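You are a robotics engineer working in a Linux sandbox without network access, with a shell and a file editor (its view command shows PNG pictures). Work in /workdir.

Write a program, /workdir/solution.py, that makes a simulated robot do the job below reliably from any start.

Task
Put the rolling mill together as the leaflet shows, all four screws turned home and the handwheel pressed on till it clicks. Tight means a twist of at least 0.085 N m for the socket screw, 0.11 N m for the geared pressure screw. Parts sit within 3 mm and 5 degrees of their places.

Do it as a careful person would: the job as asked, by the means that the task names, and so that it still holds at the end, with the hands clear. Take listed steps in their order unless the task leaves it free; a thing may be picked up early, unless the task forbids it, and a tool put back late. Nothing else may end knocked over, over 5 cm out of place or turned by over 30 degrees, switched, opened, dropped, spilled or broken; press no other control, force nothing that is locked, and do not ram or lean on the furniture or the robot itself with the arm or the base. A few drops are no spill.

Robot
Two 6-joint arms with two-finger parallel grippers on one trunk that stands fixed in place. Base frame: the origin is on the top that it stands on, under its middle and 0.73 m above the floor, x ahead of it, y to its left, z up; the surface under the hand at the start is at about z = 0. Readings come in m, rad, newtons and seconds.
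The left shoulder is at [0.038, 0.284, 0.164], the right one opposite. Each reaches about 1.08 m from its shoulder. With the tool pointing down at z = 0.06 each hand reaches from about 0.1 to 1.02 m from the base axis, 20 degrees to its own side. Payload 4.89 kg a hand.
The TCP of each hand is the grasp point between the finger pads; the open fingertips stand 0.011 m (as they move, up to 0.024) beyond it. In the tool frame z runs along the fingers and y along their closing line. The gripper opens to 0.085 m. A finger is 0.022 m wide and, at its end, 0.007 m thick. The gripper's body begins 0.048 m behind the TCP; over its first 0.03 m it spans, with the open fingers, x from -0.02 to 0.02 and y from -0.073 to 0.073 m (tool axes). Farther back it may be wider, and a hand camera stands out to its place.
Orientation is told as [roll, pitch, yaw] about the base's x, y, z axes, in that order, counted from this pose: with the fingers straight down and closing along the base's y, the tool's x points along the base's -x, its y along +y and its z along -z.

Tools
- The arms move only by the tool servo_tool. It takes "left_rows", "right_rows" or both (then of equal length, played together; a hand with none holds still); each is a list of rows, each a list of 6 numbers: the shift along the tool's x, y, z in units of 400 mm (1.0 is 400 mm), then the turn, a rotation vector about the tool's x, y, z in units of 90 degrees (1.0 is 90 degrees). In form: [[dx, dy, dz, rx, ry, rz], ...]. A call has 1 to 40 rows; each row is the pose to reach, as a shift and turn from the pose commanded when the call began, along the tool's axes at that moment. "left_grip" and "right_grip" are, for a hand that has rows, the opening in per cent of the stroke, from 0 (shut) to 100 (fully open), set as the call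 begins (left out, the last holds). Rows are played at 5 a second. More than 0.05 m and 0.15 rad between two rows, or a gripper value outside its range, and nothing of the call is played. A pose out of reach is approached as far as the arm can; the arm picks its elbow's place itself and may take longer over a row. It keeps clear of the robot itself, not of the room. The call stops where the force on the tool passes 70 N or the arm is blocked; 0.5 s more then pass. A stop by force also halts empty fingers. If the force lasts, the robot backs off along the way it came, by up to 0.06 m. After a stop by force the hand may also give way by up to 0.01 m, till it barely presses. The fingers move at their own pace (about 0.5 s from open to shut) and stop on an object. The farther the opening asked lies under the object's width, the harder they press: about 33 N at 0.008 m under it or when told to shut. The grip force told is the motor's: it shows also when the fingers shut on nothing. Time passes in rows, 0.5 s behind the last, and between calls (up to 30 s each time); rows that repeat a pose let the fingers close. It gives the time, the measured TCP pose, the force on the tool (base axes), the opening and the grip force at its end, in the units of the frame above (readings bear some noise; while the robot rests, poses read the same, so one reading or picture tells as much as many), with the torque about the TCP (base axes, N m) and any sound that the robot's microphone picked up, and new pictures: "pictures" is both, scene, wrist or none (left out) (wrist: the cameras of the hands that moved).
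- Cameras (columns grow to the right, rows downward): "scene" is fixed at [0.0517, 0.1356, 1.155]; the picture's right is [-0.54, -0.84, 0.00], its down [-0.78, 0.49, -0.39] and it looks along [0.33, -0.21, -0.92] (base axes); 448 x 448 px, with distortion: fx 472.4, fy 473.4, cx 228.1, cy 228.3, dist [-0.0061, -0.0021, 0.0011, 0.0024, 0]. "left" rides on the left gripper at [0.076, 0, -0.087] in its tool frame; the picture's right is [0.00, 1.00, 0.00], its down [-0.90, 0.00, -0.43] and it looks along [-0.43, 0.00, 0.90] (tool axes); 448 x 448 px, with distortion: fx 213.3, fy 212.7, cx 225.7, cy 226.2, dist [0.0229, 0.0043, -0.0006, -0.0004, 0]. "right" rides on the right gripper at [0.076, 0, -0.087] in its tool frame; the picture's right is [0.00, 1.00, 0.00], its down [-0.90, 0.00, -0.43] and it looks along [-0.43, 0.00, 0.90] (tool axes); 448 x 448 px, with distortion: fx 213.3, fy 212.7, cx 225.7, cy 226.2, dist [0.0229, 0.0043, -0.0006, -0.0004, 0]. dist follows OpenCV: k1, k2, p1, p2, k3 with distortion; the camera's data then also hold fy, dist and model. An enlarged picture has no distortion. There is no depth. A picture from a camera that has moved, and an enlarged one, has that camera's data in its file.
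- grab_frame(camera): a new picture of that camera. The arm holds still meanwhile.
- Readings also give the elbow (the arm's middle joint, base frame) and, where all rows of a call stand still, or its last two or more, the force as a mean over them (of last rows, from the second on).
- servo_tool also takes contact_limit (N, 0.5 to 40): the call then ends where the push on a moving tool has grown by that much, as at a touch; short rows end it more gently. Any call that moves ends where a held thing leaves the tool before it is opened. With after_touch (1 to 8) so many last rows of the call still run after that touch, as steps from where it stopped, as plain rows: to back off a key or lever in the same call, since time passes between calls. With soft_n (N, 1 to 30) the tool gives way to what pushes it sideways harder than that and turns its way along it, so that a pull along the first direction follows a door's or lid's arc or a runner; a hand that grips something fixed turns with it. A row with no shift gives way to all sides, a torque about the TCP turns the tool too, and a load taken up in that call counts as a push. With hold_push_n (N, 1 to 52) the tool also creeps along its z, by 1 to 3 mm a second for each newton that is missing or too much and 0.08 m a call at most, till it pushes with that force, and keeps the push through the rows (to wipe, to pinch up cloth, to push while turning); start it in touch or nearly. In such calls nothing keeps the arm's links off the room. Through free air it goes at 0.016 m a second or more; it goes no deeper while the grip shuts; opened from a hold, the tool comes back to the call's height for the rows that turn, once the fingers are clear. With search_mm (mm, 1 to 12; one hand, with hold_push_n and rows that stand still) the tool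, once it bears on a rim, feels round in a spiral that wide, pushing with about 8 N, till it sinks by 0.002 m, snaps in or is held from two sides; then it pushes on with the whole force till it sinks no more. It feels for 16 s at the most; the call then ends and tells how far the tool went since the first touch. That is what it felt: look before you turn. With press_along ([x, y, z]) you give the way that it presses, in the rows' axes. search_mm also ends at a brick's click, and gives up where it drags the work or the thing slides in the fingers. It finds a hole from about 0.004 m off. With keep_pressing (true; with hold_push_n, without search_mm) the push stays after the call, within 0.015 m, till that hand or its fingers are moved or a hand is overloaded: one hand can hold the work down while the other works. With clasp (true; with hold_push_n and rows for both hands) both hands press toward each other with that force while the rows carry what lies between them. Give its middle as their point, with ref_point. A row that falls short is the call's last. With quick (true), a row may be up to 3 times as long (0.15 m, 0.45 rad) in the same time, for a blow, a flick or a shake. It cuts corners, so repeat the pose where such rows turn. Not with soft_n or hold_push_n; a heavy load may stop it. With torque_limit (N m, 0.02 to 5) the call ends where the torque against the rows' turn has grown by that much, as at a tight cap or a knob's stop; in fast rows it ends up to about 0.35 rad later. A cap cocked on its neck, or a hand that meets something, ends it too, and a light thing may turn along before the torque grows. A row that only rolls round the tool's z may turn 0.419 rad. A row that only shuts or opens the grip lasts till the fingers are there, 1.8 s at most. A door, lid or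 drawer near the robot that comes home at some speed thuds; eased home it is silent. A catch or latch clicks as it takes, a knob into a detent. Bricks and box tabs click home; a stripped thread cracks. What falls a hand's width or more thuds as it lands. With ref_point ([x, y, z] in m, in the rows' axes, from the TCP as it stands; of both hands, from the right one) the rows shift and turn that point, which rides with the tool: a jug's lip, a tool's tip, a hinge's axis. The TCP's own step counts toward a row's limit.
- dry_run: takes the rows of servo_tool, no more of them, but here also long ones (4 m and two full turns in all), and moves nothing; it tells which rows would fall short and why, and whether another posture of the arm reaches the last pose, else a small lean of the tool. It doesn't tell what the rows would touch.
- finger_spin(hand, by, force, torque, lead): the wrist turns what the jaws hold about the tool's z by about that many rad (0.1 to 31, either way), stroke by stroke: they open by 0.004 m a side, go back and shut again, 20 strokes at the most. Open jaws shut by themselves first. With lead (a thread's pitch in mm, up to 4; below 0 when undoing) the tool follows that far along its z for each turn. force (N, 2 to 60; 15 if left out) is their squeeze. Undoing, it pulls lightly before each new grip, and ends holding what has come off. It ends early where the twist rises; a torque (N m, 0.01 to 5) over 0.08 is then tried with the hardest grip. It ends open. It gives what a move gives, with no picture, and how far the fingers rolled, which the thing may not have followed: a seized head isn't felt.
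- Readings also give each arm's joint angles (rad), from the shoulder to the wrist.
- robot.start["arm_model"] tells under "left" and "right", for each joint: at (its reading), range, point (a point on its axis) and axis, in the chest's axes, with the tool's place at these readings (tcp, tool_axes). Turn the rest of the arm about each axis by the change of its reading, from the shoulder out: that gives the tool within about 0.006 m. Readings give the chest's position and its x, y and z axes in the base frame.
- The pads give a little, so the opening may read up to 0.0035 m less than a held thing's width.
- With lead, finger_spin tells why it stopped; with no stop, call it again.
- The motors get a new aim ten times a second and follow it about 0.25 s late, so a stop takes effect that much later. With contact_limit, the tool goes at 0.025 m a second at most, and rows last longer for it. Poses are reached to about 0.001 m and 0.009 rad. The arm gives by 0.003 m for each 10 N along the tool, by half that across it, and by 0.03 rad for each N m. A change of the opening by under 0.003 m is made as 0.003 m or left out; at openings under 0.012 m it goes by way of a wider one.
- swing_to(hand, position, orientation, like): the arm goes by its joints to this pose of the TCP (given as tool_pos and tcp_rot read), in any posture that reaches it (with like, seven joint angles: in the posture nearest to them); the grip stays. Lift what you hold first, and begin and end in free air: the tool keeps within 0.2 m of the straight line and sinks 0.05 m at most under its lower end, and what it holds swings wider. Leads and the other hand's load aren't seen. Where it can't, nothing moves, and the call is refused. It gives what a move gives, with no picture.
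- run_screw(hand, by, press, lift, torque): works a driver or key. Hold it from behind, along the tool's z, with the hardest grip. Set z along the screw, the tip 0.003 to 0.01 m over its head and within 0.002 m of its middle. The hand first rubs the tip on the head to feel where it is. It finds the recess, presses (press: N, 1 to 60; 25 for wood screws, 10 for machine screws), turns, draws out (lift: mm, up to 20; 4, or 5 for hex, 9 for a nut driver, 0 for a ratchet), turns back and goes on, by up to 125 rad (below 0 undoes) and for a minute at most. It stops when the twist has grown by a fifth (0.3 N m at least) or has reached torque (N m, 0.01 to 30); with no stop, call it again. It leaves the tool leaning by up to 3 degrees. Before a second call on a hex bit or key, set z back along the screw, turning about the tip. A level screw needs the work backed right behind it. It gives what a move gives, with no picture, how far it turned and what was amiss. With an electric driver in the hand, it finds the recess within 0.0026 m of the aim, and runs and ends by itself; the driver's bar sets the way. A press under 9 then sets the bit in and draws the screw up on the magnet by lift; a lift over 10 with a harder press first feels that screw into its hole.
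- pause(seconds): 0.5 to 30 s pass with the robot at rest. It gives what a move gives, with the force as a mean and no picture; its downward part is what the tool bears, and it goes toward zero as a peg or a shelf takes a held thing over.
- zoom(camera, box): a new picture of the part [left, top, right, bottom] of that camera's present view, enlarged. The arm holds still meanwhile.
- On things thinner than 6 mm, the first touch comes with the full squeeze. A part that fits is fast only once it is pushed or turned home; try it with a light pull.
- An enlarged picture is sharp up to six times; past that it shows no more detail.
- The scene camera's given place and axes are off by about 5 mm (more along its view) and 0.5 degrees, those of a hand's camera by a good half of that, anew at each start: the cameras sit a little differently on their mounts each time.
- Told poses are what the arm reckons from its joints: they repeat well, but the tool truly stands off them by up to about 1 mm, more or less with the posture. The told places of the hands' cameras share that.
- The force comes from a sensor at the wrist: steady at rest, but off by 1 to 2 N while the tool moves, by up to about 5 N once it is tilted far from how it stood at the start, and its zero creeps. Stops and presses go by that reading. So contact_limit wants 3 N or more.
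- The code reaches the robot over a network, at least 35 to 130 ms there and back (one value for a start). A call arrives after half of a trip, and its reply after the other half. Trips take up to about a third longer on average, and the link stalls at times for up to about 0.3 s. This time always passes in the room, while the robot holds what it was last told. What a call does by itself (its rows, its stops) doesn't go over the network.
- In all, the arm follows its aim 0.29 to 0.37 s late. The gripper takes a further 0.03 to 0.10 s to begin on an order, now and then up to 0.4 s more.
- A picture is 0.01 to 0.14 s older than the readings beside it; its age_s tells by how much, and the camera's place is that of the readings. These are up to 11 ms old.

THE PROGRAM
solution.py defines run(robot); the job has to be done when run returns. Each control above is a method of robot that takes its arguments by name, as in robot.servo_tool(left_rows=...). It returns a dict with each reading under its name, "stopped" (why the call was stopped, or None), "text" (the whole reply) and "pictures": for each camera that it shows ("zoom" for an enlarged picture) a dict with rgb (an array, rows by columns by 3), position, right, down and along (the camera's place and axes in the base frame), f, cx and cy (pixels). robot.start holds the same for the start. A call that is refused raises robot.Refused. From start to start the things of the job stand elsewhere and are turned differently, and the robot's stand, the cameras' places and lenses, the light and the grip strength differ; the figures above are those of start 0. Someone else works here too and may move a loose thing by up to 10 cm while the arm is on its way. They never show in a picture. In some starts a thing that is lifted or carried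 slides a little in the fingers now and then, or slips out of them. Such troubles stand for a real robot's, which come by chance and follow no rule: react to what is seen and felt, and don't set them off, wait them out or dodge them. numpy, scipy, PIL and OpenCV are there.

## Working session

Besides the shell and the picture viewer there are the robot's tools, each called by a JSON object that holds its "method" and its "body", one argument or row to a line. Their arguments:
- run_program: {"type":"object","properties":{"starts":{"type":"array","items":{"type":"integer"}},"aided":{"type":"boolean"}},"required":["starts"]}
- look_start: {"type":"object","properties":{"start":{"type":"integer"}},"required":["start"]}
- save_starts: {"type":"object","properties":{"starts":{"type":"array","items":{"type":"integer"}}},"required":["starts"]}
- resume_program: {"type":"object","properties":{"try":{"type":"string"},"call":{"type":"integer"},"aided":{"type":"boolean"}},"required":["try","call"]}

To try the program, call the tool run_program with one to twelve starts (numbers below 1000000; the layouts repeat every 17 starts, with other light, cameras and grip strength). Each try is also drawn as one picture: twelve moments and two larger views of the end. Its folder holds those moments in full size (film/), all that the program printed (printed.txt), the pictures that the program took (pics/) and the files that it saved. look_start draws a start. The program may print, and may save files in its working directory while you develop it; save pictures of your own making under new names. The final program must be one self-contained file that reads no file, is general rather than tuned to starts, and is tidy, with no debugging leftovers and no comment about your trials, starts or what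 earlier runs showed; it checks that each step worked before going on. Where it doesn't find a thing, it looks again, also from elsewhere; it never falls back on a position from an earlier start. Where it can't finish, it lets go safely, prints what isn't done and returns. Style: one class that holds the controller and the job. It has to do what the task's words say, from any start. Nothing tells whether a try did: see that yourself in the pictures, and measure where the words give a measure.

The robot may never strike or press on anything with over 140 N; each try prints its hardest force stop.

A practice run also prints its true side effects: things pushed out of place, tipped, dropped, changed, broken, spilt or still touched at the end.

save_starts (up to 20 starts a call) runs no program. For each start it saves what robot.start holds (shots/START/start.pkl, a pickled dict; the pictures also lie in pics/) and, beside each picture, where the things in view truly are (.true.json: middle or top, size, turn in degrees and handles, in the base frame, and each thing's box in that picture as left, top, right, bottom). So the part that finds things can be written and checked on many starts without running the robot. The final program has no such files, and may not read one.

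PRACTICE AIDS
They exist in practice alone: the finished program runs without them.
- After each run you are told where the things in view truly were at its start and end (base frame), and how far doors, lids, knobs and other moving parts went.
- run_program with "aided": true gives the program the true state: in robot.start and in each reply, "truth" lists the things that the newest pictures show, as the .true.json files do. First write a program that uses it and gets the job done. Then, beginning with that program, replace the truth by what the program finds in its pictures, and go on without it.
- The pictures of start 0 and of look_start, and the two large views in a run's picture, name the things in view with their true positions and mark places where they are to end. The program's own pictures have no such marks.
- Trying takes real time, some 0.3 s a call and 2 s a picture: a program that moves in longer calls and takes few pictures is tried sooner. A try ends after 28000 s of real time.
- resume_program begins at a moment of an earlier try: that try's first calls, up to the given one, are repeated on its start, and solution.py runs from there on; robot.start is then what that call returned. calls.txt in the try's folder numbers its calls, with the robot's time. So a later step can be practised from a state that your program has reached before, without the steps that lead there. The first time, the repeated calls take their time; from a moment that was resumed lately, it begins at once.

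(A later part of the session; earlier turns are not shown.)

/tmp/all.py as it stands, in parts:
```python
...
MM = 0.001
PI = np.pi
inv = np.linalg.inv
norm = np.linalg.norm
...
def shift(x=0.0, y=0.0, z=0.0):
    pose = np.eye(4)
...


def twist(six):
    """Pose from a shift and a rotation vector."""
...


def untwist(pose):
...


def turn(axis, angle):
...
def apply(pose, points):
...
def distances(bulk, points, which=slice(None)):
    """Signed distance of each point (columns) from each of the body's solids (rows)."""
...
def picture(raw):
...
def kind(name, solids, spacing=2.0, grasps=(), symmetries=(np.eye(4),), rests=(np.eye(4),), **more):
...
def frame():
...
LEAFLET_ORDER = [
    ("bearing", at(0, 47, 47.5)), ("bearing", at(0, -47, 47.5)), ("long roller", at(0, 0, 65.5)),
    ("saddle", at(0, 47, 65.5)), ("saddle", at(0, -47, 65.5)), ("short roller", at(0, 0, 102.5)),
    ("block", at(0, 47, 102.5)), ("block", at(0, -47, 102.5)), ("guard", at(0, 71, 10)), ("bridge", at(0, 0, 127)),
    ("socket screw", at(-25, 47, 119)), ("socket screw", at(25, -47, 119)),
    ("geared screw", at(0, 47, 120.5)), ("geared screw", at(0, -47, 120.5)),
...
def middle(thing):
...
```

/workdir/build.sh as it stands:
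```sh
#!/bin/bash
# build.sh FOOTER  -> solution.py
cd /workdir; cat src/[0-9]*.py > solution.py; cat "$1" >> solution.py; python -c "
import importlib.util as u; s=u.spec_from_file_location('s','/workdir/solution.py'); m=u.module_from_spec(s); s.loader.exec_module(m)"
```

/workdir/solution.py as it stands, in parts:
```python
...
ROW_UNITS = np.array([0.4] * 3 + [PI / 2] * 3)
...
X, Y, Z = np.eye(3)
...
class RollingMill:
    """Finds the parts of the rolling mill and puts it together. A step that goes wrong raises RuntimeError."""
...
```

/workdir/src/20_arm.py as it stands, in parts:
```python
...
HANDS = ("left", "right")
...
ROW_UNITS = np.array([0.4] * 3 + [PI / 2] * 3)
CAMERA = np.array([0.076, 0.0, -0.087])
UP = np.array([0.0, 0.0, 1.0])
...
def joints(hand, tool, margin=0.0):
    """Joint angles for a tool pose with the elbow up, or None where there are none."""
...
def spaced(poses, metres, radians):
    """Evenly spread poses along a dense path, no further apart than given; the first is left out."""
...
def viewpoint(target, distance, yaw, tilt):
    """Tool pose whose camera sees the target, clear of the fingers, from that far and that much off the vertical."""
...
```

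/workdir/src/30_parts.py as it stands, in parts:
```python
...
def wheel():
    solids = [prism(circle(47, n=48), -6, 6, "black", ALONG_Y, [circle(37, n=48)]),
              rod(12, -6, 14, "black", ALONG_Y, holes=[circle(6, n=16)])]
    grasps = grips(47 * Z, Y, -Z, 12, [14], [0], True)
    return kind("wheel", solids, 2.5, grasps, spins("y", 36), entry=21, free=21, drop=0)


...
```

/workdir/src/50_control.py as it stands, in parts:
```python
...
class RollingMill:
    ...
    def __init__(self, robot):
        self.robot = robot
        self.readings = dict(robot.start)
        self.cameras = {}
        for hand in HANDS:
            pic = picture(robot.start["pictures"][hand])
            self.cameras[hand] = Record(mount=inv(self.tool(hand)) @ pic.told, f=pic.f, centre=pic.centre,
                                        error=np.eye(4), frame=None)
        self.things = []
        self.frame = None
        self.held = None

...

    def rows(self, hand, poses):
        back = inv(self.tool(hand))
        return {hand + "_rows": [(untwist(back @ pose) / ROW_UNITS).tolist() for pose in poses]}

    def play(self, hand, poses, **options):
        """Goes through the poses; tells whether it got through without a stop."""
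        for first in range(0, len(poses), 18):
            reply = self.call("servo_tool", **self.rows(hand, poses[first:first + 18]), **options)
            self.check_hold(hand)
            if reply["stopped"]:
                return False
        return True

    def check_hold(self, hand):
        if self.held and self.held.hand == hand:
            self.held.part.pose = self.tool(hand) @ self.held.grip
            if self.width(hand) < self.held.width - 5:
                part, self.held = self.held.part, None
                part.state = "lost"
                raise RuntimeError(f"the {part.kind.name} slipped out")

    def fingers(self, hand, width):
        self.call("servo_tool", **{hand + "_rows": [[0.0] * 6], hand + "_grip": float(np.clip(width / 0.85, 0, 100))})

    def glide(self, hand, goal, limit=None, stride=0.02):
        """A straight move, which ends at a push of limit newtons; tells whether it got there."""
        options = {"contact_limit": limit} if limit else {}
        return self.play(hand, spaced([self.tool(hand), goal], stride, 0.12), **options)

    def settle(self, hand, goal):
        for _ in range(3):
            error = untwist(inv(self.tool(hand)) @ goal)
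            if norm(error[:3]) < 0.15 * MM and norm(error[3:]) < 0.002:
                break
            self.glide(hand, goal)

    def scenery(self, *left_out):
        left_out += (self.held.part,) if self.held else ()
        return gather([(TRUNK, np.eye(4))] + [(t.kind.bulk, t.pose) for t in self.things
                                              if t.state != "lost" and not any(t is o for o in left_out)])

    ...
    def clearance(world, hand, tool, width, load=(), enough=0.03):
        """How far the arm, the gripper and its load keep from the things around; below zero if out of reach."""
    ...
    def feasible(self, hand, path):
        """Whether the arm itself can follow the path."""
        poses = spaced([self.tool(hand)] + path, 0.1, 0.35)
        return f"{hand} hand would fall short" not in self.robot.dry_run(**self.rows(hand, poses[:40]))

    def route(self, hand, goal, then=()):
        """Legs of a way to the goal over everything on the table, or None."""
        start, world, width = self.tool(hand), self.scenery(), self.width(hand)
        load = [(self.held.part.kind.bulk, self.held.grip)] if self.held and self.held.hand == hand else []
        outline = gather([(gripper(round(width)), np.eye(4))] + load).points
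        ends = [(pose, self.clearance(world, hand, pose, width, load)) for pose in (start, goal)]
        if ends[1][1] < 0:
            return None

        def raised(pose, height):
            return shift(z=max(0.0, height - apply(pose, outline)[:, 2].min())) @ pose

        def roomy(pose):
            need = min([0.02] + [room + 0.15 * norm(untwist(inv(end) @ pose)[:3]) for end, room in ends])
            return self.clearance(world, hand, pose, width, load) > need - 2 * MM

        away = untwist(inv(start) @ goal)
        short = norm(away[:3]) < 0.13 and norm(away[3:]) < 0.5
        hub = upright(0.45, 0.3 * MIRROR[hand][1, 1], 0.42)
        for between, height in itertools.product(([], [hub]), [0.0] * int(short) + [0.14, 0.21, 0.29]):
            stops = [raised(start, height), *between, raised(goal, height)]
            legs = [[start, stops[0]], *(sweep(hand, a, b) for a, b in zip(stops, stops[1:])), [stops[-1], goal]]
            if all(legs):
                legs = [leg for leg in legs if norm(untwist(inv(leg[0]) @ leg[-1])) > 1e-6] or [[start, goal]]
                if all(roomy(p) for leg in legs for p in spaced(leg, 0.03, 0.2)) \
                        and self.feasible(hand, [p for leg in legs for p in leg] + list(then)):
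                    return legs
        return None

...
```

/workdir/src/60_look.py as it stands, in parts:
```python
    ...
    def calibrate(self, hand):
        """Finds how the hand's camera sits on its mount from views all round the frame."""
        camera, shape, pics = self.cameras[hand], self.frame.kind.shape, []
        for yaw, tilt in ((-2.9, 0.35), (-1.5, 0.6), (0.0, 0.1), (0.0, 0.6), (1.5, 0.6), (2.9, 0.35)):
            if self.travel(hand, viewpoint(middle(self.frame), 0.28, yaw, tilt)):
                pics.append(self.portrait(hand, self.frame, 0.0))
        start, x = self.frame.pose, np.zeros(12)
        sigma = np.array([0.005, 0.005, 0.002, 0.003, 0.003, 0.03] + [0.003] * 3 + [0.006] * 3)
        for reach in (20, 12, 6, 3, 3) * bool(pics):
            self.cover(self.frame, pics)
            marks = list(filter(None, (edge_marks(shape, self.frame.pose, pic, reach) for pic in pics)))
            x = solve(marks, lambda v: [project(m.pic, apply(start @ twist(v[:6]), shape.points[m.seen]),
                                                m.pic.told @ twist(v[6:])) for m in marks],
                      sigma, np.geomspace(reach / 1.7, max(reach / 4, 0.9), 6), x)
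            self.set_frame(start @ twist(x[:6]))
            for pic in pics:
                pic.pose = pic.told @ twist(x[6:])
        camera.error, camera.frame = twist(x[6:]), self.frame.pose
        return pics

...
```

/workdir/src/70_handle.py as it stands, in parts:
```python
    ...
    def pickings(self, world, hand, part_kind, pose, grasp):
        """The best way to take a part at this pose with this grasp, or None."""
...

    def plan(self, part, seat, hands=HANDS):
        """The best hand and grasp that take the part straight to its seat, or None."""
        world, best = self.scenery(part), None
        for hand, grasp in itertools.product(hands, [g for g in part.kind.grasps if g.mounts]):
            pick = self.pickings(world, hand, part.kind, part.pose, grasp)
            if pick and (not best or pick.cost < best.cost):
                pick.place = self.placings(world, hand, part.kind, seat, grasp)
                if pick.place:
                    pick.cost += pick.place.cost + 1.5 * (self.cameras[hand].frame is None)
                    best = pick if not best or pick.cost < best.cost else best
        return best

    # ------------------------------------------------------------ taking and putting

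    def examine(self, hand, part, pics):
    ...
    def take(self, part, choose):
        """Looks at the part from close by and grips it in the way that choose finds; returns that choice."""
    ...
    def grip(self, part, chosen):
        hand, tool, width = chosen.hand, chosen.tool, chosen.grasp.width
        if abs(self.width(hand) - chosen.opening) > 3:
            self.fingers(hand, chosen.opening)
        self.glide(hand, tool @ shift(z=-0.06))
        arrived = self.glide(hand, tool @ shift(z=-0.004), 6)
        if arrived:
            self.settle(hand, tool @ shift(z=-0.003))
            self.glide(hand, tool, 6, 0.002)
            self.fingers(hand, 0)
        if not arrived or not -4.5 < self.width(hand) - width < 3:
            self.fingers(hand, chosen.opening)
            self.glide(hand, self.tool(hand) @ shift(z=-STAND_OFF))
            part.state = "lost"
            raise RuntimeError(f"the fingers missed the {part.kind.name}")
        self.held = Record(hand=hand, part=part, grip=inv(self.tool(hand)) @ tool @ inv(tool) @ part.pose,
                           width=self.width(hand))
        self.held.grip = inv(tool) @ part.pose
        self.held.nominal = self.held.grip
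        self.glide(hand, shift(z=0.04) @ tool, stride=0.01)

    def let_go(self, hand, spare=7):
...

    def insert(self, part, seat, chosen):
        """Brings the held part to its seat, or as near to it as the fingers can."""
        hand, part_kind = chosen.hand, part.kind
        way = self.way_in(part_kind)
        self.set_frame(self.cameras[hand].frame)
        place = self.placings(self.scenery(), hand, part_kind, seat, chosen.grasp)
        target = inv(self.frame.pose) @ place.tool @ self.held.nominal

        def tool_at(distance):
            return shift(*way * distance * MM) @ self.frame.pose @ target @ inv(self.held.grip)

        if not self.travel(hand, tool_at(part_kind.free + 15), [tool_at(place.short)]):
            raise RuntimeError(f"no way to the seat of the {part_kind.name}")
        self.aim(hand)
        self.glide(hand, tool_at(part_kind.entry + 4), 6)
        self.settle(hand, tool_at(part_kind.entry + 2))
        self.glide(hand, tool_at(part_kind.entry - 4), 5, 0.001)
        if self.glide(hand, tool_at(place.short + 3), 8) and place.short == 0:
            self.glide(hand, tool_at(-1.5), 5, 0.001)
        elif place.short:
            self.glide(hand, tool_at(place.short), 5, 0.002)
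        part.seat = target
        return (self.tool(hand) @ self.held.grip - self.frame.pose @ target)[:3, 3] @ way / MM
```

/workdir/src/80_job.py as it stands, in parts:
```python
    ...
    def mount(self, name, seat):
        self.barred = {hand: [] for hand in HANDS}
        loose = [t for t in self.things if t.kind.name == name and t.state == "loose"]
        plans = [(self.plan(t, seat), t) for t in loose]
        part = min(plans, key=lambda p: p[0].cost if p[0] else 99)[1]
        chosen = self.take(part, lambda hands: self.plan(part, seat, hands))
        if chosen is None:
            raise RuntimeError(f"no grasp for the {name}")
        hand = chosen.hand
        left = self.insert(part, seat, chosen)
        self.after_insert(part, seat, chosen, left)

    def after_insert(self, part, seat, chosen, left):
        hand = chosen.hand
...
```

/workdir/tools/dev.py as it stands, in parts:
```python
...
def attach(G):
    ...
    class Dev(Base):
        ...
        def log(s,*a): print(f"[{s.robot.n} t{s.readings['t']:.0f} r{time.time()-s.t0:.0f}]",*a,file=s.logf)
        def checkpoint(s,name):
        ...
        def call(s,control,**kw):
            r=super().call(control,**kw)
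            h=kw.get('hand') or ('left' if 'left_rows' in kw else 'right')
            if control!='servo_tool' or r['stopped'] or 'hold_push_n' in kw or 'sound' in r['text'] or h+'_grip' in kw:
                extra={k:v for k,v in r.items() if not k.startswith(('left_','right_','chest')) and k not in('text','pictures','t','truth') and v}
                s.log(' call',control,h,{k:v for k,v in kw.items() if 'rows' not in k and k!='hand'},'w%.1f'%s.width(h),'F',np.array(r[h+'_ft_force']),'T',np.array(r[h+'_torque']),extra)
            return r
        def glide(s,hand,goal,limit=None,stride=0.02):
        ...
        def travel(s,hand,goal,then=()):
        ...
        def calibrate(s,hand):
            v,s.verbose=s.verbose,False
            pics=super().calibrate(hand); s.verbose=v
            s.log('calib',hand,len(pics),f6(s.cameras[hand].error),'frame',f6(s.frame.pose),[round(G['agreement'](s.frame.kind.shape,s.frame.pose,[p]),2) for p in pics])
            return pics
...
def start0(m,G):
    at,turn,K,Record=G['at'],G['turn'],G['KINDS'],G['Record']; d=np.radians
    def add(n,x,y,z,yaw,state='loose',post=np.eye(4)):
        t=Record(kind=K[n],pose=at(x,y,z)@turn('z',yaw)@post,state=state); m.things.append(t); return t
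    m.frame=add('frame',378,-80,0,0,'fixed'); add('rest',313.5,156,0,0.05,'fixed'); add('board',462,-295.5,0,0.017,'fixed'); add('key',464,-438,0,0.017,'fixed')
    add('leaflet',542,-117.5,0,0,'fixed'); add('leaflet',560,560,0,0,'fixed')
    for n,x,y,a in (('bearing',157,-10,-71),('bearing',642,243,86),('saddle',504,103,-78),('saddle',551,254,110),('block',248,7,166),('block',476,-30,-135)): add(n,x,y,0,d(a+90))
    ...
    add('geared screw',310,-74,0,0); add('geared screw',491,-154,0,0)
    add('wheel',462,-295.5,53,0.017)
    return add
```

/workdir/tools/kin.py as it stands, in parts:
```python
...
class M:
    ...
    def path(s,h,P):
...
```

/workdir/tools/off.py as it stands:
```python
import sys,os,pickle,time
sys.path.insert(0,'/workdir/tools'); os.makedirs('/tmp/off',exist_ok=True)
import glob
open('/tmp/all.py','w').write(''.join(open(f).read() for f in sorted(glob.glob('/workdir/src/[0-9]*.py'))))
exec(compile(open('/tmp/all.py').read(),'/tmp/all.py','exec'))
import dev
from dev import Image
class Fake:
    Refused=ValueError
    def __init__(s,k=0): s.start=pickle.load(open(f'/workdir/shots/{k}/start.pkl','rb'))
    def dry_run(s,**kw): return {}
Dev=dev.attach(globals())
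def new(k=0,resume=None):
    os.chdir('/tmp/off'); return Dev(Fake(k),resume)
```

```bash
cd /workdir; cat $(ls -d runs/* | tail -1)/log.txt | cut -c1-300
```

```text
[0 t0 r0] CHECKPOINT 0
[19 t21 r20]   dry left hand would fall short: row 10, 11, 12, 13, 14, 15 (row 10: joint 6 at its end (1 is at the shoulder); short by 0.001 m and 2.374 rad; another posture of the arm reaches the last pose)
[20 t21 r21]   dry left hand would fall short: row 10, 11, 12, 13, 14, 15 (row 10: joint 6 at its end (1 is at the shoulder); short by 0.001 m and 2.374 rad; another posture of the arm reaches the last pose)
[21 t21 r21]   dry left hand would fall short: row 11, 12, 13, 14, 15, 16 (row 11: joint 6 at its end (1 is at the shoulder); short by 0.001 m and 2.234 rad; another posture of the arm reaches the last pose)
[22 t21 r22]   dry left hand would fall short: row 10, 11, 12, 13, 14, 15 (row 10: joint 6 at its end (1 is at the shoulder); short by 0.016 m and 2.077 rad; another posture of the arm reaches the last pose)
[23 t21 r23]   dry left hand would fall short: row 10, 11, 12, 13, 14, 15 (row 10: joint 6 at its end (1 is at the shoulder); short by 0.016 m and 2.077 rad; another posture of the arm reaches the last pose)
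[24 t21 r23]   dry left hand would fall short: row 11, 12, 13, 14, 15, 16 (row 11: joint 6 at its end (1 is at the shoulder); short by 0.014 m and 1.937 rad; another posture of the arm reaches the last pose)
[24 t21 r23]  travel left [378.83 -65.2  265.03] False err 
[24 t21 r24] calib left 5 [ 1.3  -0.13 -2.27 -0.24  0.01 -0.03] frame [378.   -80.69   1.37  -0.03  -0.04   0.03] [np.float64(0.62), np.float64(0.62), np.float64(0.59), np.float64(0.56), np.float64(0.64)]
[25 t23 r25]  call servo_tool left {'left_grip': 60.0} w51.2 F [ 1.2 -1.1  1.5] T [0.06 0.11 0.1 ] {"left joints allow a turn about the tool's z of": [5.411, -0.524]}
[25 t23 r25]  travel left [648.98 342.76 170.84] False err 
[25 t23 r25]  travel left [635.02 143.24 170.84] False err 
[27 t27 r28]  travel left [642.   243.   130.84] True err [ 1.9  -0.13  1.34  0.29  0.11 -0.1 ]
[28 t27 r29]  match bearing 1 score 0.63 at [642.51 242.96  10.13] moved [ 0.51 -0.04  1.13  0.21  0.04 -0.28]
[30 t29 r30]  travel left [642.59 242.51 131.97] True err [-1.21  0.08 -0.13  0.03 -0.34  0.13]
[31 t29 r31]  match bearing 2 score 0.62 at [642.34 243.    10.41] moved [-0.16  0.05  0.28 -0.   -0.03  0.02]
[31 t29 r31] grip bearing left cost 0.21 open 51 tool z [-0.  0. -1.] at [642.34 242.93  32.25]
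[32 t30 r32]  glide 39.9 None True err [ 0.66  0.04 -0.35 -0.2   0.21  0.15] F [0.5 0.  0.6]
[33 t33 r34]  glide 56.4 6 True err [-0.12  0.5  -0.15 -0.19  0.27 -0.36] F [0.2 0.  0.2]
[34 t34 r34]  glide 1.3 None True err [-0.88 -0.25  0.15  0.03 -0.19  0.09] F [0.6 0.2 0.1]
[35 t34 r36]  glide 0.9 None True err [ 0.57  0.34  0.05  0.03 -0.19  0.09] F [0.5 0.1 0.1]
[36 t35 r36]  glide 0.7 None True err [ 0.57  0.34  0.05  0.03 -0.19  0.09] F [0.3 0.2 0. ]
[37 t36 r37]  glide 3.0 6 True err [-0.05 -1.23  0.74  0.21  0.49 -0.37] F [0.3 0.3 0.7]
[38 t38 r39]  call servo_tool left {'left_grip': 0.0} w31.2 F [0.3 1.  2.1] T [ 0.06  0.08 -0.01] {"left joints allow a turn about the tool's z of": [2.967, -2.967]}
[39 t39 r41]  glide 39.7 None True err [-0.06 -0.02  0.45 -0.2   0.21  0.15] F [ 0.1  0.  -1.2]
[41 t43 r51]  travel left [377.84 -33.6  183.69] True err [ 1.14  0.21  1.09  0.14 -0.25 -0.14]
[42 t43 r52]  match bearing 1 score 0.53 at [376.87 -33.89 160.23] moved [-0.06 -0.42  0.54 -0.05 -0.59  0.08]
[43 t43 r53]  match frame 1 score 0.60 at [378.33 -65.49  69.16] moved [ 0.39  0.17  0.3   0.    0.   -0.11]
[44 t45 r56]  glide 18.7 6 True err [-0.92  0.5  -0.49  0.26 -0.15  0.29] F [ 0.2  0.3 -0.7]
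[45 t46 r58]  glide 2.7 None True err [ 0.78 -0.   -0.27 -0.48  0.08 -0.17] F [ 0.1 -0.1 -0.9]
[46 t47 r59]  glide 0.8 None True err [-0.42 -0.3   0.42  0.21 -0.15 -0.17] F [ 0.2  0.1 -1. ]
[47 t48 r60]  glide 0.7 None True err [-0.22 -0.2   0.02 -0.08  0.25  0.29] F [ 0.3  0.1 -1.1]
[48 t50 r63]  glide 6.0 5 True err [ 0.18  0.    0.32  0.21 -0.15 -0.17] F [ 0.6  0.  -0.8]
[49 t53 r69]  glide 69.2 8 True err [-0.16  0.43 -0.58  0.15  0.02  0.23] F [ 2.1 -1.8 -0.7]
[50 t54 r71]  glide 3.6 5 True err [ 0.03  0.34  0.82 -0.48 -0.04 -0.23] F [ 0.4 -0.2 -1.2]
[50 t54 r71] inserted bearing left 2.174698181850616
[51 t55 r72]  call servo_tool left {'left_grip': 46.70588235294118} w39.6 F [ 0.5  0.1 -0.1] T [-0.03  0.06  0.01] {"left joints allow a turn about the tool's z of": [3.665, -2.269]}
[52 t57 r74]  glide 30.0 10 True err [ 0.21  0.61 -0.5   0.11 -0.    0.  ] F [ 0.5 -0.2 -0.2]
[53 t58 r75]  glide 60.0 None True err [-0.18 -0.4  -0.01  0.   -0.   -0.  ] F [ 0.3 -0.4 -0.3]
[53 t58 r75] CHECKPOINT 1
[54 t60 r77]  call servo_tool left {'left_grip': 50.588235294117645} w42.8 F [ 0.3 -0.4 -0.1] T [ 0.07  0.04 -0.02] {"left joints allow a turn about the tool's z of": [3.665, -2.269]}
[56 t63 r78]  travel left [124.44  84.55 170.84] True err [ 0.37  0.28 -0.66  0.17 -0.   -0.02]
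[60 t70 r86]  travel left [157.   -10.   130.84] True err [-0.34 -0.86  0.14 -0.11 -0.29  0.09]
[61 t70 r86]  match bearing 2 score 0.63 at [157.45 -10.09  10.26] moved [ 0.45 -0.09  1.26  0.03 -0.14 -0.24]
[61 t70 r87] grip bearing left cost 0.94 open 43 tool z [ 0.  0. -1.] at [157.39 -10.1   32.1 ]
[62 t71 r88]  glide 38.6 None True err [ 0.1   0.17 -0.1  -0.13  0.03 -0.15] F [ 0.  -0.1  0.6]
[63 t74 r90]  glide 56.1 6 True err [ 0.18 -0.26  0.2   0.38  0.14 -0.15] F [0.2 0.5 0.4]
[64 t75 r91]  glide 0.9 None True err [ 0.3  -0.    0.3   0.1  -0.26 -0.15] F [0.  0.3 0.1]
[65 t76 r92]  glide 0.4 None True err [-1.22 -0.2  -0.6  -0.3   0.03  0.37] F [0.  0.2 0. ]
[66 t76 r92]  glide 1.4 None True err [ 0.27  0.09  0.5  -0.02  0.43 -0.15] F [ 0.4 -0.3  0.4]
[67 t77 r93]  glide 2.5 6 True err [ 0.44 -0.07 -0.3   0.15 -0.37 -0.15] F [0.4 0.2 0.6]
[68 t79 r95]  call servo_tool left {'left_grip': 0.0} w30.8 F [0.2 0.1 0.6] T [0.07 0.05 0.01] {"left joints allow a turn about the tool's z of": [4.363, -1.571]}
[69 t80 r99]  glide 39.4 None True err [-0.41 -0.35  0.5  -0.13 -0.03 -0.15] F [ 0.2  0.2 -1.4]
[71 t84 r106]  travel left [ 377.89 -127.6   183.73] True err [ 0.69 -0.7  -0.07  0.32  0.1   0.32]
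[72 t84 r107]  match bearing 1 score 0.51 at [ 377.78 -128.88  161.57] moved [-0.61 -0.45  0.39 -0.05  0.26  0.02]
[73 t84 r108]  match frame 1 score 0.55 at [378.32 -65.5   69.11] moved [ 0.38  0.16  0.25  0.    0.   -0.  ]
[74 t86 r111]  glide 20.0 6 True err [-0.33 -0.21 -0.53 -0.31  0.19 -0.13] F [ 0.4 -0.5 -0.8]
[75 t87 r112]  glide 2.6 None True err [ 0.07  0.09  0.37  0.03 -0.21 -0.13] F [ 0.4 -0.4 -1.1]
[76 t88 r113]  glide 0.4 None True err [ 0.17  0.09 -0.33  0.38  0.02  0.33] F [ 0.1 -0.3 -1.3]
[77 t89 r115]  glide 0.4 None True err [ 0.17  0.29  0.17 -0.31  0.19 -0.18] F [-0.1  0.  -1.2]
[78 t90 r117]  glide 5.8 5 True err [ 0.07  0.09 -0.23  0.03 -0.21 -0.13] F [-0.5 -0.4 -1.2]
[79 t94 r124]  glide 69.7 8 True err [ 0.03 -0.07  0.37  0.04 -0.21  0.33] F [ 0.5 -0.2 -0.8]
[80 t95 r126]  glide 2.6 5 True err [-0.37  0.03  0.07  0.09  0.53 -0.13] F [ 0.9 -0.3 -1.1]
[80 t95 r126] inserted bearing left 2.9243849474051133
[81 t96 r127]  call servo_tool left {'left_grip': 46.23529411764706} w39.6 F [0.5 0.  0.2] T [-0.01  0.07  0.02] {"left joints allow a turn about the tool's z of": [3.84, -2.094]}
[82 t98 r129]  glide 30.0 10 True err [ 0.52 -0.09 -0.6  -0.    0.   -0.  ] F [-0.2  0.  -0.2]
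[83 t100 r130]  glide 60.0 None True err [ 0.14 -0.18  0.1   0.11 -0.11  0.  ] F [ 0.3  0.2 -0.3]
[83 t100 r130] CHECKPOINT 2
[84 t101 r131]  call servo_tool left {'left_grip': 65.88235294117648} w55.6 F [ 0.1  0.3 -0.1] T [-0.04  0.02 -0.01] {"left joints allow a turn about the tool's z of": [3.84, -2.094]}
[86 t104 r134]  travel left [377.38 159.   183.28] True err [-0.28 -0.29 -0.22 -0.17 -0.29 -0.16]
[89 t106 r136]  travel left [277.5  154.   143.28] True err [ 1.39  0.17 -0.12 -0.11  0.17  0.18]
[90 t106 r137]  match long roller 2 score 0.66 at [277.38 148.7   31.62] moved [-0.37 -0.31  0.62  0.17 -0.15  0.12]
[90 t106 r137] grip long roller left cost 0.39 open 56 tool z [ 0.  0. -1.] at [277.09 153.65  43.91]
[91 t107 r138]  glide 39.5 None True err [-0.16 -0.34  0.41  0.16  0.07 -0.09] F [ 0.1 -0.1  0.1]
[92 t110 r140]  glide 55.6 6 True err [-0.47  0.5   0.11  0.05 -0.05 -0.21] F [ 0.3 -0.1  0.3]
[93 t111 r141]  glide 1.1 None True err [ 0.85  0.16 -0.09  0.05 -0.05  0.31] F [0.  0.  0.2]
[94 t112 r142]  glide 0.9 None True err [-0.58  0.59 -0.29 -0.24  0.41 -0.21] F [0.  0.1 0.3]
[95 t112 r142]  glide 0.9 None True err [ 0.07 -0.38  0.21  0.05 -0.1   0.31] F [0.  0.1 0.2]
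[96 t114 r143]  glide 2.8 6 True err [ 0.08 -0.59  0.31  0.05 -0.05 -0.21] F [0.4 0.  0.2]
[97 t115 r144]  call servo_tool left {'left_grip': 0.0} w35.6 F [-0.2  0.   0. ] T [0.   0.01 0.  ] {"left joints allow a turn about the tool's z of": [1.92, -4.014]}
[98 t117 r146]  glide 40.2 None True err [-0.04 -0.19 -0.59  0.05 -0.05 -0.21] F [ 0.  -0.2 -6.9]
[100 t119 r149]  travel left [377.87 -80.6  185.15] True err [-0.4  -0.77  0.35 -0.36  0.14  0.39]
[101 t119 r150]  match long roller 1 score 0.52 at [377.01 -86.28 172.98] moved [-0.31 -0.14 -0.47  0.   -0.29  0.05]
[102 t119 r152]  match frame 1 score 0.54 at [378.04 -65.48  69.17] moved [ 0.1   0.17  0.3   0.    0.   -0.05]
[103 t124 r156]  glide 83.8 6 True err [-0.58 -0.45 -0.1   0.04 -0.14 -0.07] F [ 0.1 -0.1 -6.4]
[104 t125 r160]  glide 2.2 None True err [ 0.62  0.05 -0.19  0.04 -0.03 -0.07] F [ 0.4 -0.4 -6.5]
[105 t126 r161]  glide 0.7 None True err [-0.28 -0.65 -0.19  0.04 -0.03 -0.07] F [ 0.5 -0.1 -6.4]
[106 t127 r162]  glide 0.7 None True err [ 0.02  0.75 -0.09  0.04 -0.03 -0.07] F [ 0.7 -0.4 -6.2]
[107 t129 r164]  glide 6.1 5 True err [ 0.63 -0.16 -0.09  0.04 -0.03 -0.07] F [ 0.5 -0.1 -6.6]
[108 t130 r165]  glide 11.1 8 True err [-0.87  0.03  0.6   0.04 -0.03 -0.07] F [ 0.4  0.1 -6.1]
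[109 t131 r166]  glide 4.0 5 True err [-0.36  0.03 -1.39 -0.13  0.03  0.33] F [ 0.   0.7 -3.7]
[109 t131 r166] inserted long roller left -0.10821961941653076
[110 t132 r168]  call servo_tool left {'left_grip': 51.88235294117647} w44.0 F [0.5 0.  0.2] T [0.   0.07 0.01] {"left joints allow a turn about the tool's z of": [2.269, -3.84]}
[111 t134 r169]  glide 30.0 10 True err [ 0.35 -0.11  0.3   0.   -0.   -0.  ] F [ 0.3 -0.2 -0.1]
[112 t136 r170]  glide 60.0 None True err [ 0.1   0.38 -0.4  -0.11 -0.11 -0.  ] F [ 0.2  0.1 -0.2]
[112 t136 r170] CHECKPOINT 3
```

```bash
cd /workdir
cat > foot/b.py <<'E'


def run(robot):
    m = RollingMill(robot); f = open('log.txt', 'w'); h = 'left'
    def step(six, n=1):
        r = m.call('servo_tool', left_rows=[list(np.array(six) * ([.001] * 3 + [.001] * 3) / ROW_UNITS)] * n)
        return np.r_[np.array(r['left_tool_pos']) * 1000, np.array(r['left_tcp_rot']) * 1000]
    np.set_printoptions(precision=1, suppress=True, linewidth=250)
    o = step([0] * 6); print('origin', o, file=f)
    for name, six, n, k in (('zero', [0] * 6, 4, 0), ('x+.2', [.2, 0, 0, 0, 0, 0], 16, 0), ('x-.2', [-.2, 0, 0, 0, 0, 0], 16, 0), ('y+.2', [0, .2, 0, 0, 0, 0], 14, 1),
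                            ('z+.2', [0, 0, .2, 0, 0, 0], 12, 2), ('rz2', [0, 0, 0, 0, 0, 2], 12, 5), ('rx2', [0, 0, 0, 2, 0, 0], 12, 3), ('rx-2', [0, 0, 0, -2, 0, 0], 12, 3)):
        a = np.array([step(six) - o for _ in range(n)])
        print(name, file=f)
        for j in range(6):
            if np.ptp(a[:, j]) > 0.15 or j == k: print('  ', 'x y z rx ry rz'.split()[j], a[:, j], file=f)
    print(m.readings['text'], file=f)
E
./build.sh foot/b.py
```

```text
(no output)
```

{"method": "run_program", "body": {
  "starts": [0]
}}

```text
start 0: the program ran to its end; ended at 87 s after 99 calls; force stops 0; side effects: none; picture: runs/010_start0/film.png
truly, at the start (base frame, m): bronze bearing middle [0.157, -0.01, 0.009], turned -71.0 degrees; bronze bearing middle [0.642, 0.243, 0.009], turned 86.0 degrees; white nylon saddle middle [0.504, 0.103, 0.019], turned -78.0 degrees; white nylon saddle middle [0.551, 0.254, 0.019], turned 110.0 degrees; black pressure block middle [0.248, 0.007, 0.009], turned 166.0 degrees; black pressure block middle [0.476, -0.03, 0.009], turned -135.0 degrees; long roller middle [0.278, 0.149, 0.031], turned -177.0 degrees; short roller middle [0.349, 0.164, 0.031], turned -177.0 degrees; red gear guard middle [0.456, 0.237, 0.059], turned 13.0 degrees; blue bridge middle [0.197, -0.094, 0.02], turned 166.0 degrees; geared tee handle middle [0.397, -0.439, 0.027], turned -169.0 degrees; socket screw middle [0.224, -0.173, 0.004], turned -175.0 degrees; geared pressure screw middle [0.31, -0.074, 0.021], turned -76.0 degrees; geared pressure screw middle [0.491, -0.154, 0.021], turned 51.0 degrees; black handwheel middle [0.462, -0.292, 0.053], turned 1.0 degrees; yellow hex key middle [0.464, -0.438, 0.064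], turned -89.0 degrees
truly, at the end (base frame, m): bronze bearing middle [0.157, -0.01, 0.009], turned -71.0 degrees; bronze bearing middle [0.642, 0.243, 0.009], turned 86.0 degrees; white nylon saddle middle [0.504, 0.103, 0.019], turned -78.0 degrees; white nylon saddle middle [0.551, 0.254, 0.019], turned 110.0 degrees; black pressure block middle [0.248, 0.007, 0.009], turned 166.0 degrees; black pressure block middle [0.476, -0.03, 0.009], turned -135.0 degrees; long roller middle [0.278, 0.149, 0.031], turned -177.0 degrees; short roller middle [0.349, 0.164, 0.031], turned -177.0 degrees; red gear guard middle [0.456, 0.237, 0.059], turned 13.0 degrees; blue bridge middle [0.197, -0.094, 0.02], turned 166.0 degrees; geared tee handle middle [0.397, -0.439, 0.027], turned -169.0 degrees; socket screw middle [0.224, -0.173, 0.004], turned -175.0 degrees; geared pressure screw middle [0.31, -0.074, 0.021], turned -76.0 degrees; geared pressure screw middle [0.491, -0.154, 0.021], turned 51.0 degrees; black handwheel middle [0.462, -0.292, 0.053], turned 1.0 degrees; yellow hex key middle [0.464, -0.438, 0.064], turned -89.0 degrees
```

```bash
cd /workdir; cat $(ls -d runs/* | tail -1)/log.txt | cut -c1-300
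```

```text
origin [519.6 211.5 336.9   0.   -2.    0. ]
zero
   x [0. 0. 0. 0.]
x+.2
   x [ 0.   0.   0.  -0.8 -0.8 -1.2 -1.1 -1.1 -1.1 -2.1 -2.1 -2.1 -2.1 -2.1 -2.1 -3.5]
   y [ 0.   0.   0.   0.5  0.5 -0.3 -0.2 -0.2 -0.2  0.1  0.1  0.1  0.1  0.1  0.1 -0.4]
   z [ 0.   0.   0.  -0.1 -0.1 -0.1  0.   0.  -0.1  0.1  0.1  0.1  0.1  0.1  0.1  0.1]
x-.2
   x [-3.5 -3.5 -2.1 -2.2 -2.2 -2.2 -2.2 -2.2 -1.1 -1.1 -1.1 -0.9 -0.7  0.   0.   0. ]
   y [-0.3 -0.3  0.1  0.1  0.1  0.1  0.1  0.  -0.4 -0.4 -0.4  0.   0.2  0.1  0.1  0.1]
y+.2
   x [ 0.   0.   0.   0.7  0.7 -0.1 -0.1 -0.1 -0.1  0.4  0.4  0.4  0.4  0.4]
   y [0.1 0.1 0.1 0.8 0.7 1.2 1.2 1.2 1.2 2.3 2.2 2.2 2.2 2.2]
   z [ 0.   0.1  0.1  0.1  0.  -0.2 -0.2 -0.2 -0.2 -0.3 -0.3 -0.3 -0.3 -0.3]
z+.2
   x [ 0.4  0.4  0.4 -0.4 -0.4 -0.4 -0.4 -0.4 -0.4 -0.3 -0.3 -0.3]
   y [2.2 2.2 2.2 2.7 2.7 2.7 2.7 2.7 2.7 2.8 2.8 2.8]
   z [-0.3 -0.3 -0.3 -1.1 -0.9 -0.9 -0.9 -0.9 -0.9 -2.2 -2.1 -2.1]
rz2
   rz [  0.   0.  -8.  -8.  -8.  -8.  -8. -17. -17. -17. -17. -26.]
rx2
   x [-0.3 -0.3 -0.3  0.6  0.5  0.4  0.4  0.4  0.4  0.5  0.5  0.5]
   y [2.8 2.8 2.8 2.5 2.4 2.5 2.5 2.5 2.6 2.6 2.6 2.6]
   z [-2.2 -2.2 -2.2 -2.2 -2.3 -2.5 -2.3 -2.3 -2.3 -2.4 -2.4 -2.4]
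   rx [  0.   0.   0.  -7.  -7. -12. -12. -12. -19. -19. -19. -19.]
   ry [ 0.  0.  0.  5.  5. -1. -3. -3.  2.  2.  2.  2.]
rx-2
   y [2.6 2.6 2.6 2.6 2.5 2.5 2.5 2.5 2.5 2.3 2.4 2.4]
   z [-2.4 -2.4 -2.4 -2.4 -2.5 -2.4 -2.4 -2.4 -2.4 -2.3 -2.4 -2.4]
   rx [-19. -19. -19. -19. -12. -12. -12. -12. -12.   0.   0.   0.]
   ry [ 2.  2.  2.  2. -3. -3. -3. -3. -3.  0.  0.  0.]
t: 86.5
left_tool_pos: [0.52, 0.2139, 0.3345]
left_tcp_rot: [0.0, -0.002, -0.026]
left_ft_force: [0.0, 0.2, 0.6]
left_torque: [-0.01, -0.01, 0.0]
left_width: 0.0852
left_grasp_force: 0.1
left_joint angles: [0.152, -0.014, 0.0, 1.618, 1.604, 1.571, 0.126]
left_elbow: [0.0528, 0.4141, 0.5889]
right_tool_pos: [0.6608, -0.3829, 0.3089]
right_tcp_rot: [0.002, 0.0, -0.005]
right_ft_force: [-0.1, -0.5, 0.1]
right_torque: [0.06, -0.02, 0.01]
right_width: 0.0852
right_grasp_force: 0.2
right_joint angles: [-0.164, 0.227, 0.0, 1.412, 1.639, 1.569, -0.159]
right_elbow: [0.155, -0.429, 0.5779]
left joints allow a turn about the tool's z of: [3.142, -2.793]
chest position: [0.0001, 0.0002, 0.1639]
chest axes: [[1.0, 0.0, 0.0], [0.0, 1.0, 0.0], [0.0, 0.0, 1.0]]
```

```bash
cd /workdir
python - <<'E'
import re
s=open('src/50_control.py').read()
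s=s.replace('''        self.things = []
''','''        self.aims = {hand: self.tool(hand) for hand in HANDS}
        self.things = []
''')
a=s.index("    def rows(self"); b=s.index("    def check_hold")
s=s[:a]+'''    def rows(self, hand, poses):
        back, rows = inv(self.aims[hand]), [np.zeros(6)]
        for pose in poses:
            row = untwist(back @ pose)
            other_way = row[3:] * (1 - 2 * PI / max(norm(row[3:]), 1e-9))
            row[3:] = min(row[3:], other_way, key=lambda r: norm(r - rows[-1][3:]) + 9 * (norm(row[3:]) < 1e-6) * norm(r))
            rows.append(row)
        return {hand + "_rows": (np.array(rows[1:]) / ROW_UNITS).tolist()}

    def play(self, hand, poses, **options):
        """Goes through the poses; tells whether it got through without a stop."""
        for first in range(0, len(poses), 18):
            batch = poses[first:first + 18]
            stopped = self.call("servo_tool", **self.rows(hand, batch), **options)["stopped"]
            # The arm reaches its aim only to within its resolution, which is not worth correcting for.
            error = untwist(inv(batch[-1]) @ self.tool(hand))
            excused = 0.0 if stopped else 0.75 * error.clip(-RESOLUTION, RESOLUTION)
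            self.aims[hand] = batch[-1] @ twist(error - excused)
            self.check_hold(hand)
            if stopped:
                return False
        return True

'''+s[b:]
a=s.index("    def settle"); b=s.index("    def scenery")
s=s[:a]+s[b:]
s=s.replace("spaced([self.tool(hand), goal], stride, 0.12)","spaced([self.aims[hand], goal], stride, 0.12)")
s=s.replace("start, world, width = self.tool(hand),","start, world, width = self.aims[hand],")
s=s.replace("poses = spaced([self.tool(hand)] + path","poses = spaced([self.aims[hand]] + path")
open('src/50_control.py','w').write(s)
s=open('src/20_arm.py').read()
s=s.replace("CAMERA = np","RESOLUTION = np.array([0.0006] * 3 + [0.005] * 3)\nCAMERA = np")
open('src/20_arm.py','w').write(s)
s=open('src/60_look.py').read()
s=s.replace('''        for yaw, tilt in ((-2.9, 0.35), (-1.5, 0.6), (0.0, 0.1), (0.0, 0.6), (1.5, 0.6), (2.9, 0.35)):
            if self.travel(hand, viewpoint(middle(self.frame), 0.28, yaw, tilt)):
''','''        views = [viewpoint(middle(self.frame), 0.28, yaw, tilt)
                 for yaw, tilt in ((-1.6, 0.6), (0.0, 0.1), (0.0, 0.6), (1.6, 0.6), (2.6, 0.2), (-2.6, 0.5))]
        for view in sorted((v for v in views if joints(hand, v) is not None), key=lambda v: joints(hand, v)[5]):
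            if self.travel(hand, view):
''')
open('src/60_look.py','w').write(s)
s=open('src/70_handle.py').read()
s=s.replace('''            self.settle(hand, tool @ shift(z=-0.003))
''','')
s=s.replace('''        self.held = Record(hand=hand, part=part, grip=inv(self.tool(hand)) @ tool @ inv(tool) @ part.pose,
                           width=self.width(hand))
        self.held.grip = inv(tool) @ part.pose
        self.held.nominal = self.held.grip
''','''        slip = untwist(inv(self.tool(hand)) @ tool) * [1, 0, 1, 0, 1, 0]
        self.held = Record(hand=hand, part=part, width=self.width(hand), nominal=inv(tool) @ part.pose,
                           grip=twist(slip) @ inv(tool) @ part.pose)
''')
s=s.replace('''        self.glide(hand, tool_at(part_kind.entry + 4), 6)
        self.settle(hand, tool_at(part_kind.entry + 2))
        self.glide(hand, tool_at(part_kind.entry - 4), 5, 0.001)
''','''        self.glide(hand, tool_at(part_kind.free + 8))
        self.glide(hand, tool_at(part_kind.entry + 2.5), 6)
        if not self.glide(hand, tool_at(part_kind.entry - 5), 5, 0.001):
            self.play(hand, [self.aims[hand]] * 3, hold_push_n=8, search_mm=3)
''')
s=s.replace('''    # ------------------------------------------------------------ taking and putting
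''','''    def detour(self, part, seat, hands=HANDS):
        """The best hand and grasp that take the part to a free place where it is easier to get at, or None."""
        world, part_kind = self.scenery(part), part.kind
        picks = [self.pickings(world, hand, part_kind, part.pose, grasp) for hand in hands for grasp in part_kind.grasps]
        picks = sorted(filter(None, picks), key=lambda pick: pick.cost)[:40]
        for rest, spot, yaw in itertools.product(part_kind.rests, self.free_spots(part), np.arange(8) * PI / 4):
            pose = shift(*spot) @ turn("z", yaw) @ rest
            pose = shift(*(spot - apply(pose, part_kind.centre)) * [1, 1, 0]) @ pose
            for pick in picks:
                pick.put = self.pickings(world, pick.hand, part_kind, pose, pick.grasp)
                if pick.put and pick.put.cost < pick.cost + 2:
                    if rest is part_kind.rests[0] and not self.plan(part, seat, pose=pose):
                        break
                    return pick
        return None

    def free_spots(self, part, count=3):
        """Places on the bare table near the frame with room all round, the best first."""
        grid = np.array([(x, y, self.frame.pose[2, 3]) for x in np.arange(0.2, 0.62, 0.02)
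                         for y in self.frame.pose[1, 3] + np.arange(-0.36, 0.37, 0.02)])
        world = self.scenery(part)
        room = np.min([distances(world, grid + h * Z).min(0) - spread for h, spread in ((0, 0), (0.12, 0.03))], axis=0)
        merit = np.minimum(room - part.kind.radius, 0.06) - 0.05 * norm(grid - self.frame.pose[:3, 3], axis=1)
        spots = []
        for spot in grid[np.argsort(-merit)][:150]:
            if all(norm(spot - s) > 0.07 for s in spots):
                spots.append(spot)
        return spots[:count]

    # ------------------------------------------------------------ taking and putting
''')
s=s.replace("def plan(self, part, seat, hands=HANDS):","def plan(self, part, seat, hands=HANDS, pose=None):")
s=s.replace("pick = self.pickings(world, hand, part.kind, part.pose, grasp)\n            if pick and (not best","pick = self.pickings(world, hand, part.kind, part.pose if pose is None else pose, grasp)\n            if pick and (not best")
s=s.replace('''    def insert(self, part''','''    def put_down(self, hand, tool):
        """Sets the held part on the table."""
        part = self.held.part
        tool = tool @ self.held.nominal @ inv(self.held.grip)
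        if not self.travel(hand, shift(z=0.04) @ tool, [tool]):
            raise RuntimeError(f"no way to put the {part.kind.name} down")
        self.glide(hand, shift(z=0.003) @ tool, 5)
        self.glide(hand, shift(z=-0.002) @ tool, 3, 0.001)
        self.let_go(hand, 14)
        self.glide(hand, self.aims[hand] @ shift(z=-0.06), stride=0.01)

    def insert(self, part''')
open('src/70_handle.py','w').write(s)
s=open('src/80_job.py').read()
s=s.replace('''        chosen = self.take(part, lambda hands: self.plan(part, seat, hands))
        if chosen is None:
            raise RuntimeError(f"no grasp for the {name}")
''','''        chosen = self.take(part, lambda hands: self.plan(part, seat, hands))
        if chosen is None:
            chosen = self.take(part, lambda hands: self.detour(part, seat, hands))
            if chosen is None:
                raise RuntimeError(f"no grasp for the {name}")
            self.put_down(chosen.hand, chosen.put.tool)
            return self.mount(name, seat)
''')
open('src/80_job.py','w').write(s)
s=open('tools/dev.py').read()
s=s.replace("if not k.startswith(('left_','right_','chest'))","if not k.startswith(('left','right','chest'))")
s=s.replace("[round(G['agreement'](s.frame.kind.shape,s.frame.pose,[p]),2) for p in pics]","np.array([G['agreement'](s.frame.kind.shape,s.frame.pose,[p]) for p in pics])")
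s=s.replace("    add('wheel',462","    add('tee',397,-439,6,d(-169+90)); add('socket screw',224+13,-172,3,d(5),post=turn('y',-1.47))\n    add('wheel',462")
open('tools/dev.py','w').write(s)
E
cat > /tmp/t1.py <<'E'
exec(open('/workdir/tools/off.py').read())
m=new(); add=dev.start0(m,globals()); m.barred={h:[] for h in HANDS}
for name,seat in LEAFLET_ORDER:
    L=[t for t in m.things if t.kind.name==name and t.state=='loose']
    if not L: continue
    part=L[0]
    if name in('geared screw','wheel','socket screw','tee'):
        t0=time.time(); p=m.plan(part,seat)
        print(name,'%.1fs'%(time.time()-t0),p and (p.hand,round(float(p.cost),2),p.opening,p.tool[:3,2],float(p.place.short),p.place.tool[:3,2]))
        if not p:
            t0=time.time(); p=m.detour(part,seat); print('  detour %.1fs'%(time.time()-t0),p and (p.hand,p.cost,p.tool[:3,2],p.put.tool[:3,3],p.put.tool[:3,2]))
        if name=='wheel':
            W=m.scenery(part)
            for g in part.kind.grasps[:1]:
                print(m.pickings(W,'right',part.kind,part.pose,g).cost)
                for k,sy in enumerate(part.kind.symmetries):
                    T=m.frame.pose@seat@sy@g.pose
                    if T[2,2]<-.1: print(k,T[:3,2],np.array([m.clearance(W,'right',shift(y=-d*MM)@T,w) for d in (0,5,10) for w in (12,19)])*1000)
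    part.state='mounted'; part.pose=m.frame.pose@seat
E
python /tmp/t1.py; python tools/showlog.py runs/007_start0/log.pkl "[9,14,18,24,27]" v/a.png 5 0.6
```

```text
socket screw 0.4s ('left', 5.85, 30, array([ 0.16,  0.01, -0.99]), 4.0, array([-0.84, -0.48, -0.26]))
geared screw 1.4s None
  detour 6.7s ('left', np.float64(0.19872532533944126), array([ 0.26,  0.  , -0.97]), array([ 0.22, -0.08,  0.05]), array([ 0.25, -0.07, -0.97]))
geared screw 0.1s ('left', 1.57, 65, array([ 0.,  0., -1.]), 0.0, array([ 0.,  0., -1.]))
tee 0.1s ('right', 2.01, 37, array([ 0.,  0., -1.]), 0.0, array([ 0.,  0., -1.]))
wheel 0.1s None
  detour 2.2s None
0.08384971678390551
0 [ 0.  0. -1.] [-17.  -17.  -12.  -12.   -7.7  -7.7]
1 [-0.17  0.   -0.98] [-8.   -8.24 -7.95 -7.95 -8.7  -8.7 ]
2 [-0.34  0.   -0.94] [-8.49 -8.26 -8.01 -8.26 -6.21 -7.51]
3 [-0.5   0.   -0.87] [-7.88 -7.65 -7.   -7.65 -2.   -5.5 ]
4 [-0.64  0.   -0.77] [-4.92 -4.77 -4.92 -4.77 -2.   -4.77]
5 [-0.77  0.   -0.64] [4.18 1.3  6.31 5.67 6.31 6.46]
6 [-0.87  0.   -0.5 ] [-40.68 -40.68 -40.68 -40.68 -40.68 -40.68]
7 [-0.94  0.   -0.34] [-37.5 -37.5 -37.5 -37.5 -37.5 -37.5]
8 [-0.98  0.   -0.17] [-49.14 -49.14 -49.58 -49.58 -50.02 -50.02]
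28 [ 0.98  0.   -0.17] [-1000. -1000. -1000. -1000. -1000. -1000.]
29 [ 0.94  0.   -0.34] [4.8  1.3  9.2  6.3  8.73 8.73]
30 [ 0.87  0.   -0.5 ] [ 4.8   1.3   9.8   6.3  13.82 11.3 ]
31 [ 0.77  0.   -0.64] [4.18 1.3  6.31 5.67 6.31 6.46]
32 [ 0.64  0.   -0.77] [-4.92 -4.77 -4.92 -4.77 -2.   -4.77]
33 [ 0.5   0.   -0.87] [-7.88 -7.65 -7.   -7.65 -2.   -5.5 ]
34 [ 0.34  0.   -0.94] [-8.49 -8.26 -8.01 -8.26 -6.21 -7.51]
35 [ 0.17  0.   -0.98] [-8.   -8.24 -7.95 -7.95 -8.7  -8.7 ]
```

View /workdir/v/a.png

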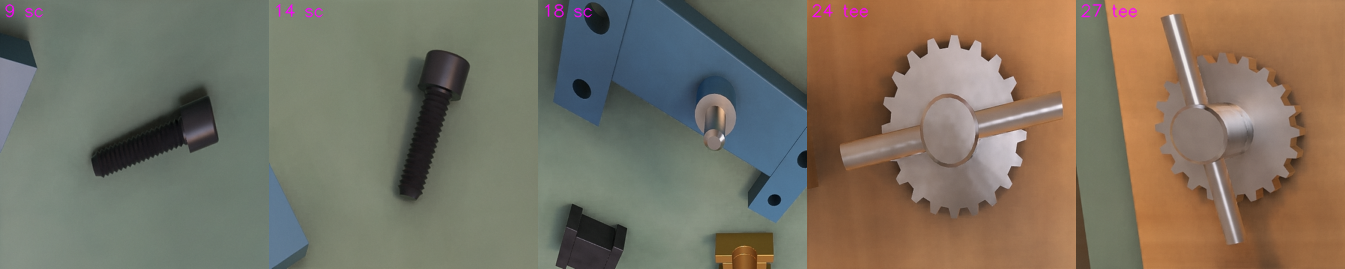

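```bash
cd /workdir; python - <<'E'
exec(open('/workdir/tools/off.py').read())
def topl(pic,xy,z):
    d=pic.pose[:3,:3]@np.r_[(np.array(xy)-pic.centre)/pic.f,1]; c=pic.pose[:3,3]; return c+d*(z-c[2])/d[2]
L=pickle.load(open('/workdir/runs/007_start0/log.pkl','rb'))
p=picture(L[14]['pic']); print(topl(p,(297,100),.005)*1000,topl(p,(232,328),.003)*1000)
p=picture(L[25]['pic']); print(topl(p,((983-762)/.85,200/.85),.011)*1000,topl(p,((960-762)/.85,191/.85),.009)*1000)
E
sed -i 's/spins("y", 36), entry=21, free=21, drop=0/spins("y", 36), entry=21, free=21, drop=8/' src/30_parts.py
cat > foot/a.py <<'E'


def run(robot):
    import sys, traceback
    sys.path.insert(0, '/workdir/tools')
    import dev
    m = dev.attach(globals())(robot)
    dev.start0(m, globals())
    try:
        for k, (name, seat) in enumerate(LEAFLET_ORDER[:10]):
            m.checkpoint(k)
            m.mount(name, seat)
        m.checkpoint(k + 1)
    except Exception:
        traceback.print_exc(file=m.logf); print('failed')
E
./build.sh foot/a.py
```

```text
[ 226.15 -186.32    5.  ] [ 213.31 -164.      3.  ]
[ 392.44 -307.51   11.  ] [ 383.73 -331.06    9.  ]
```

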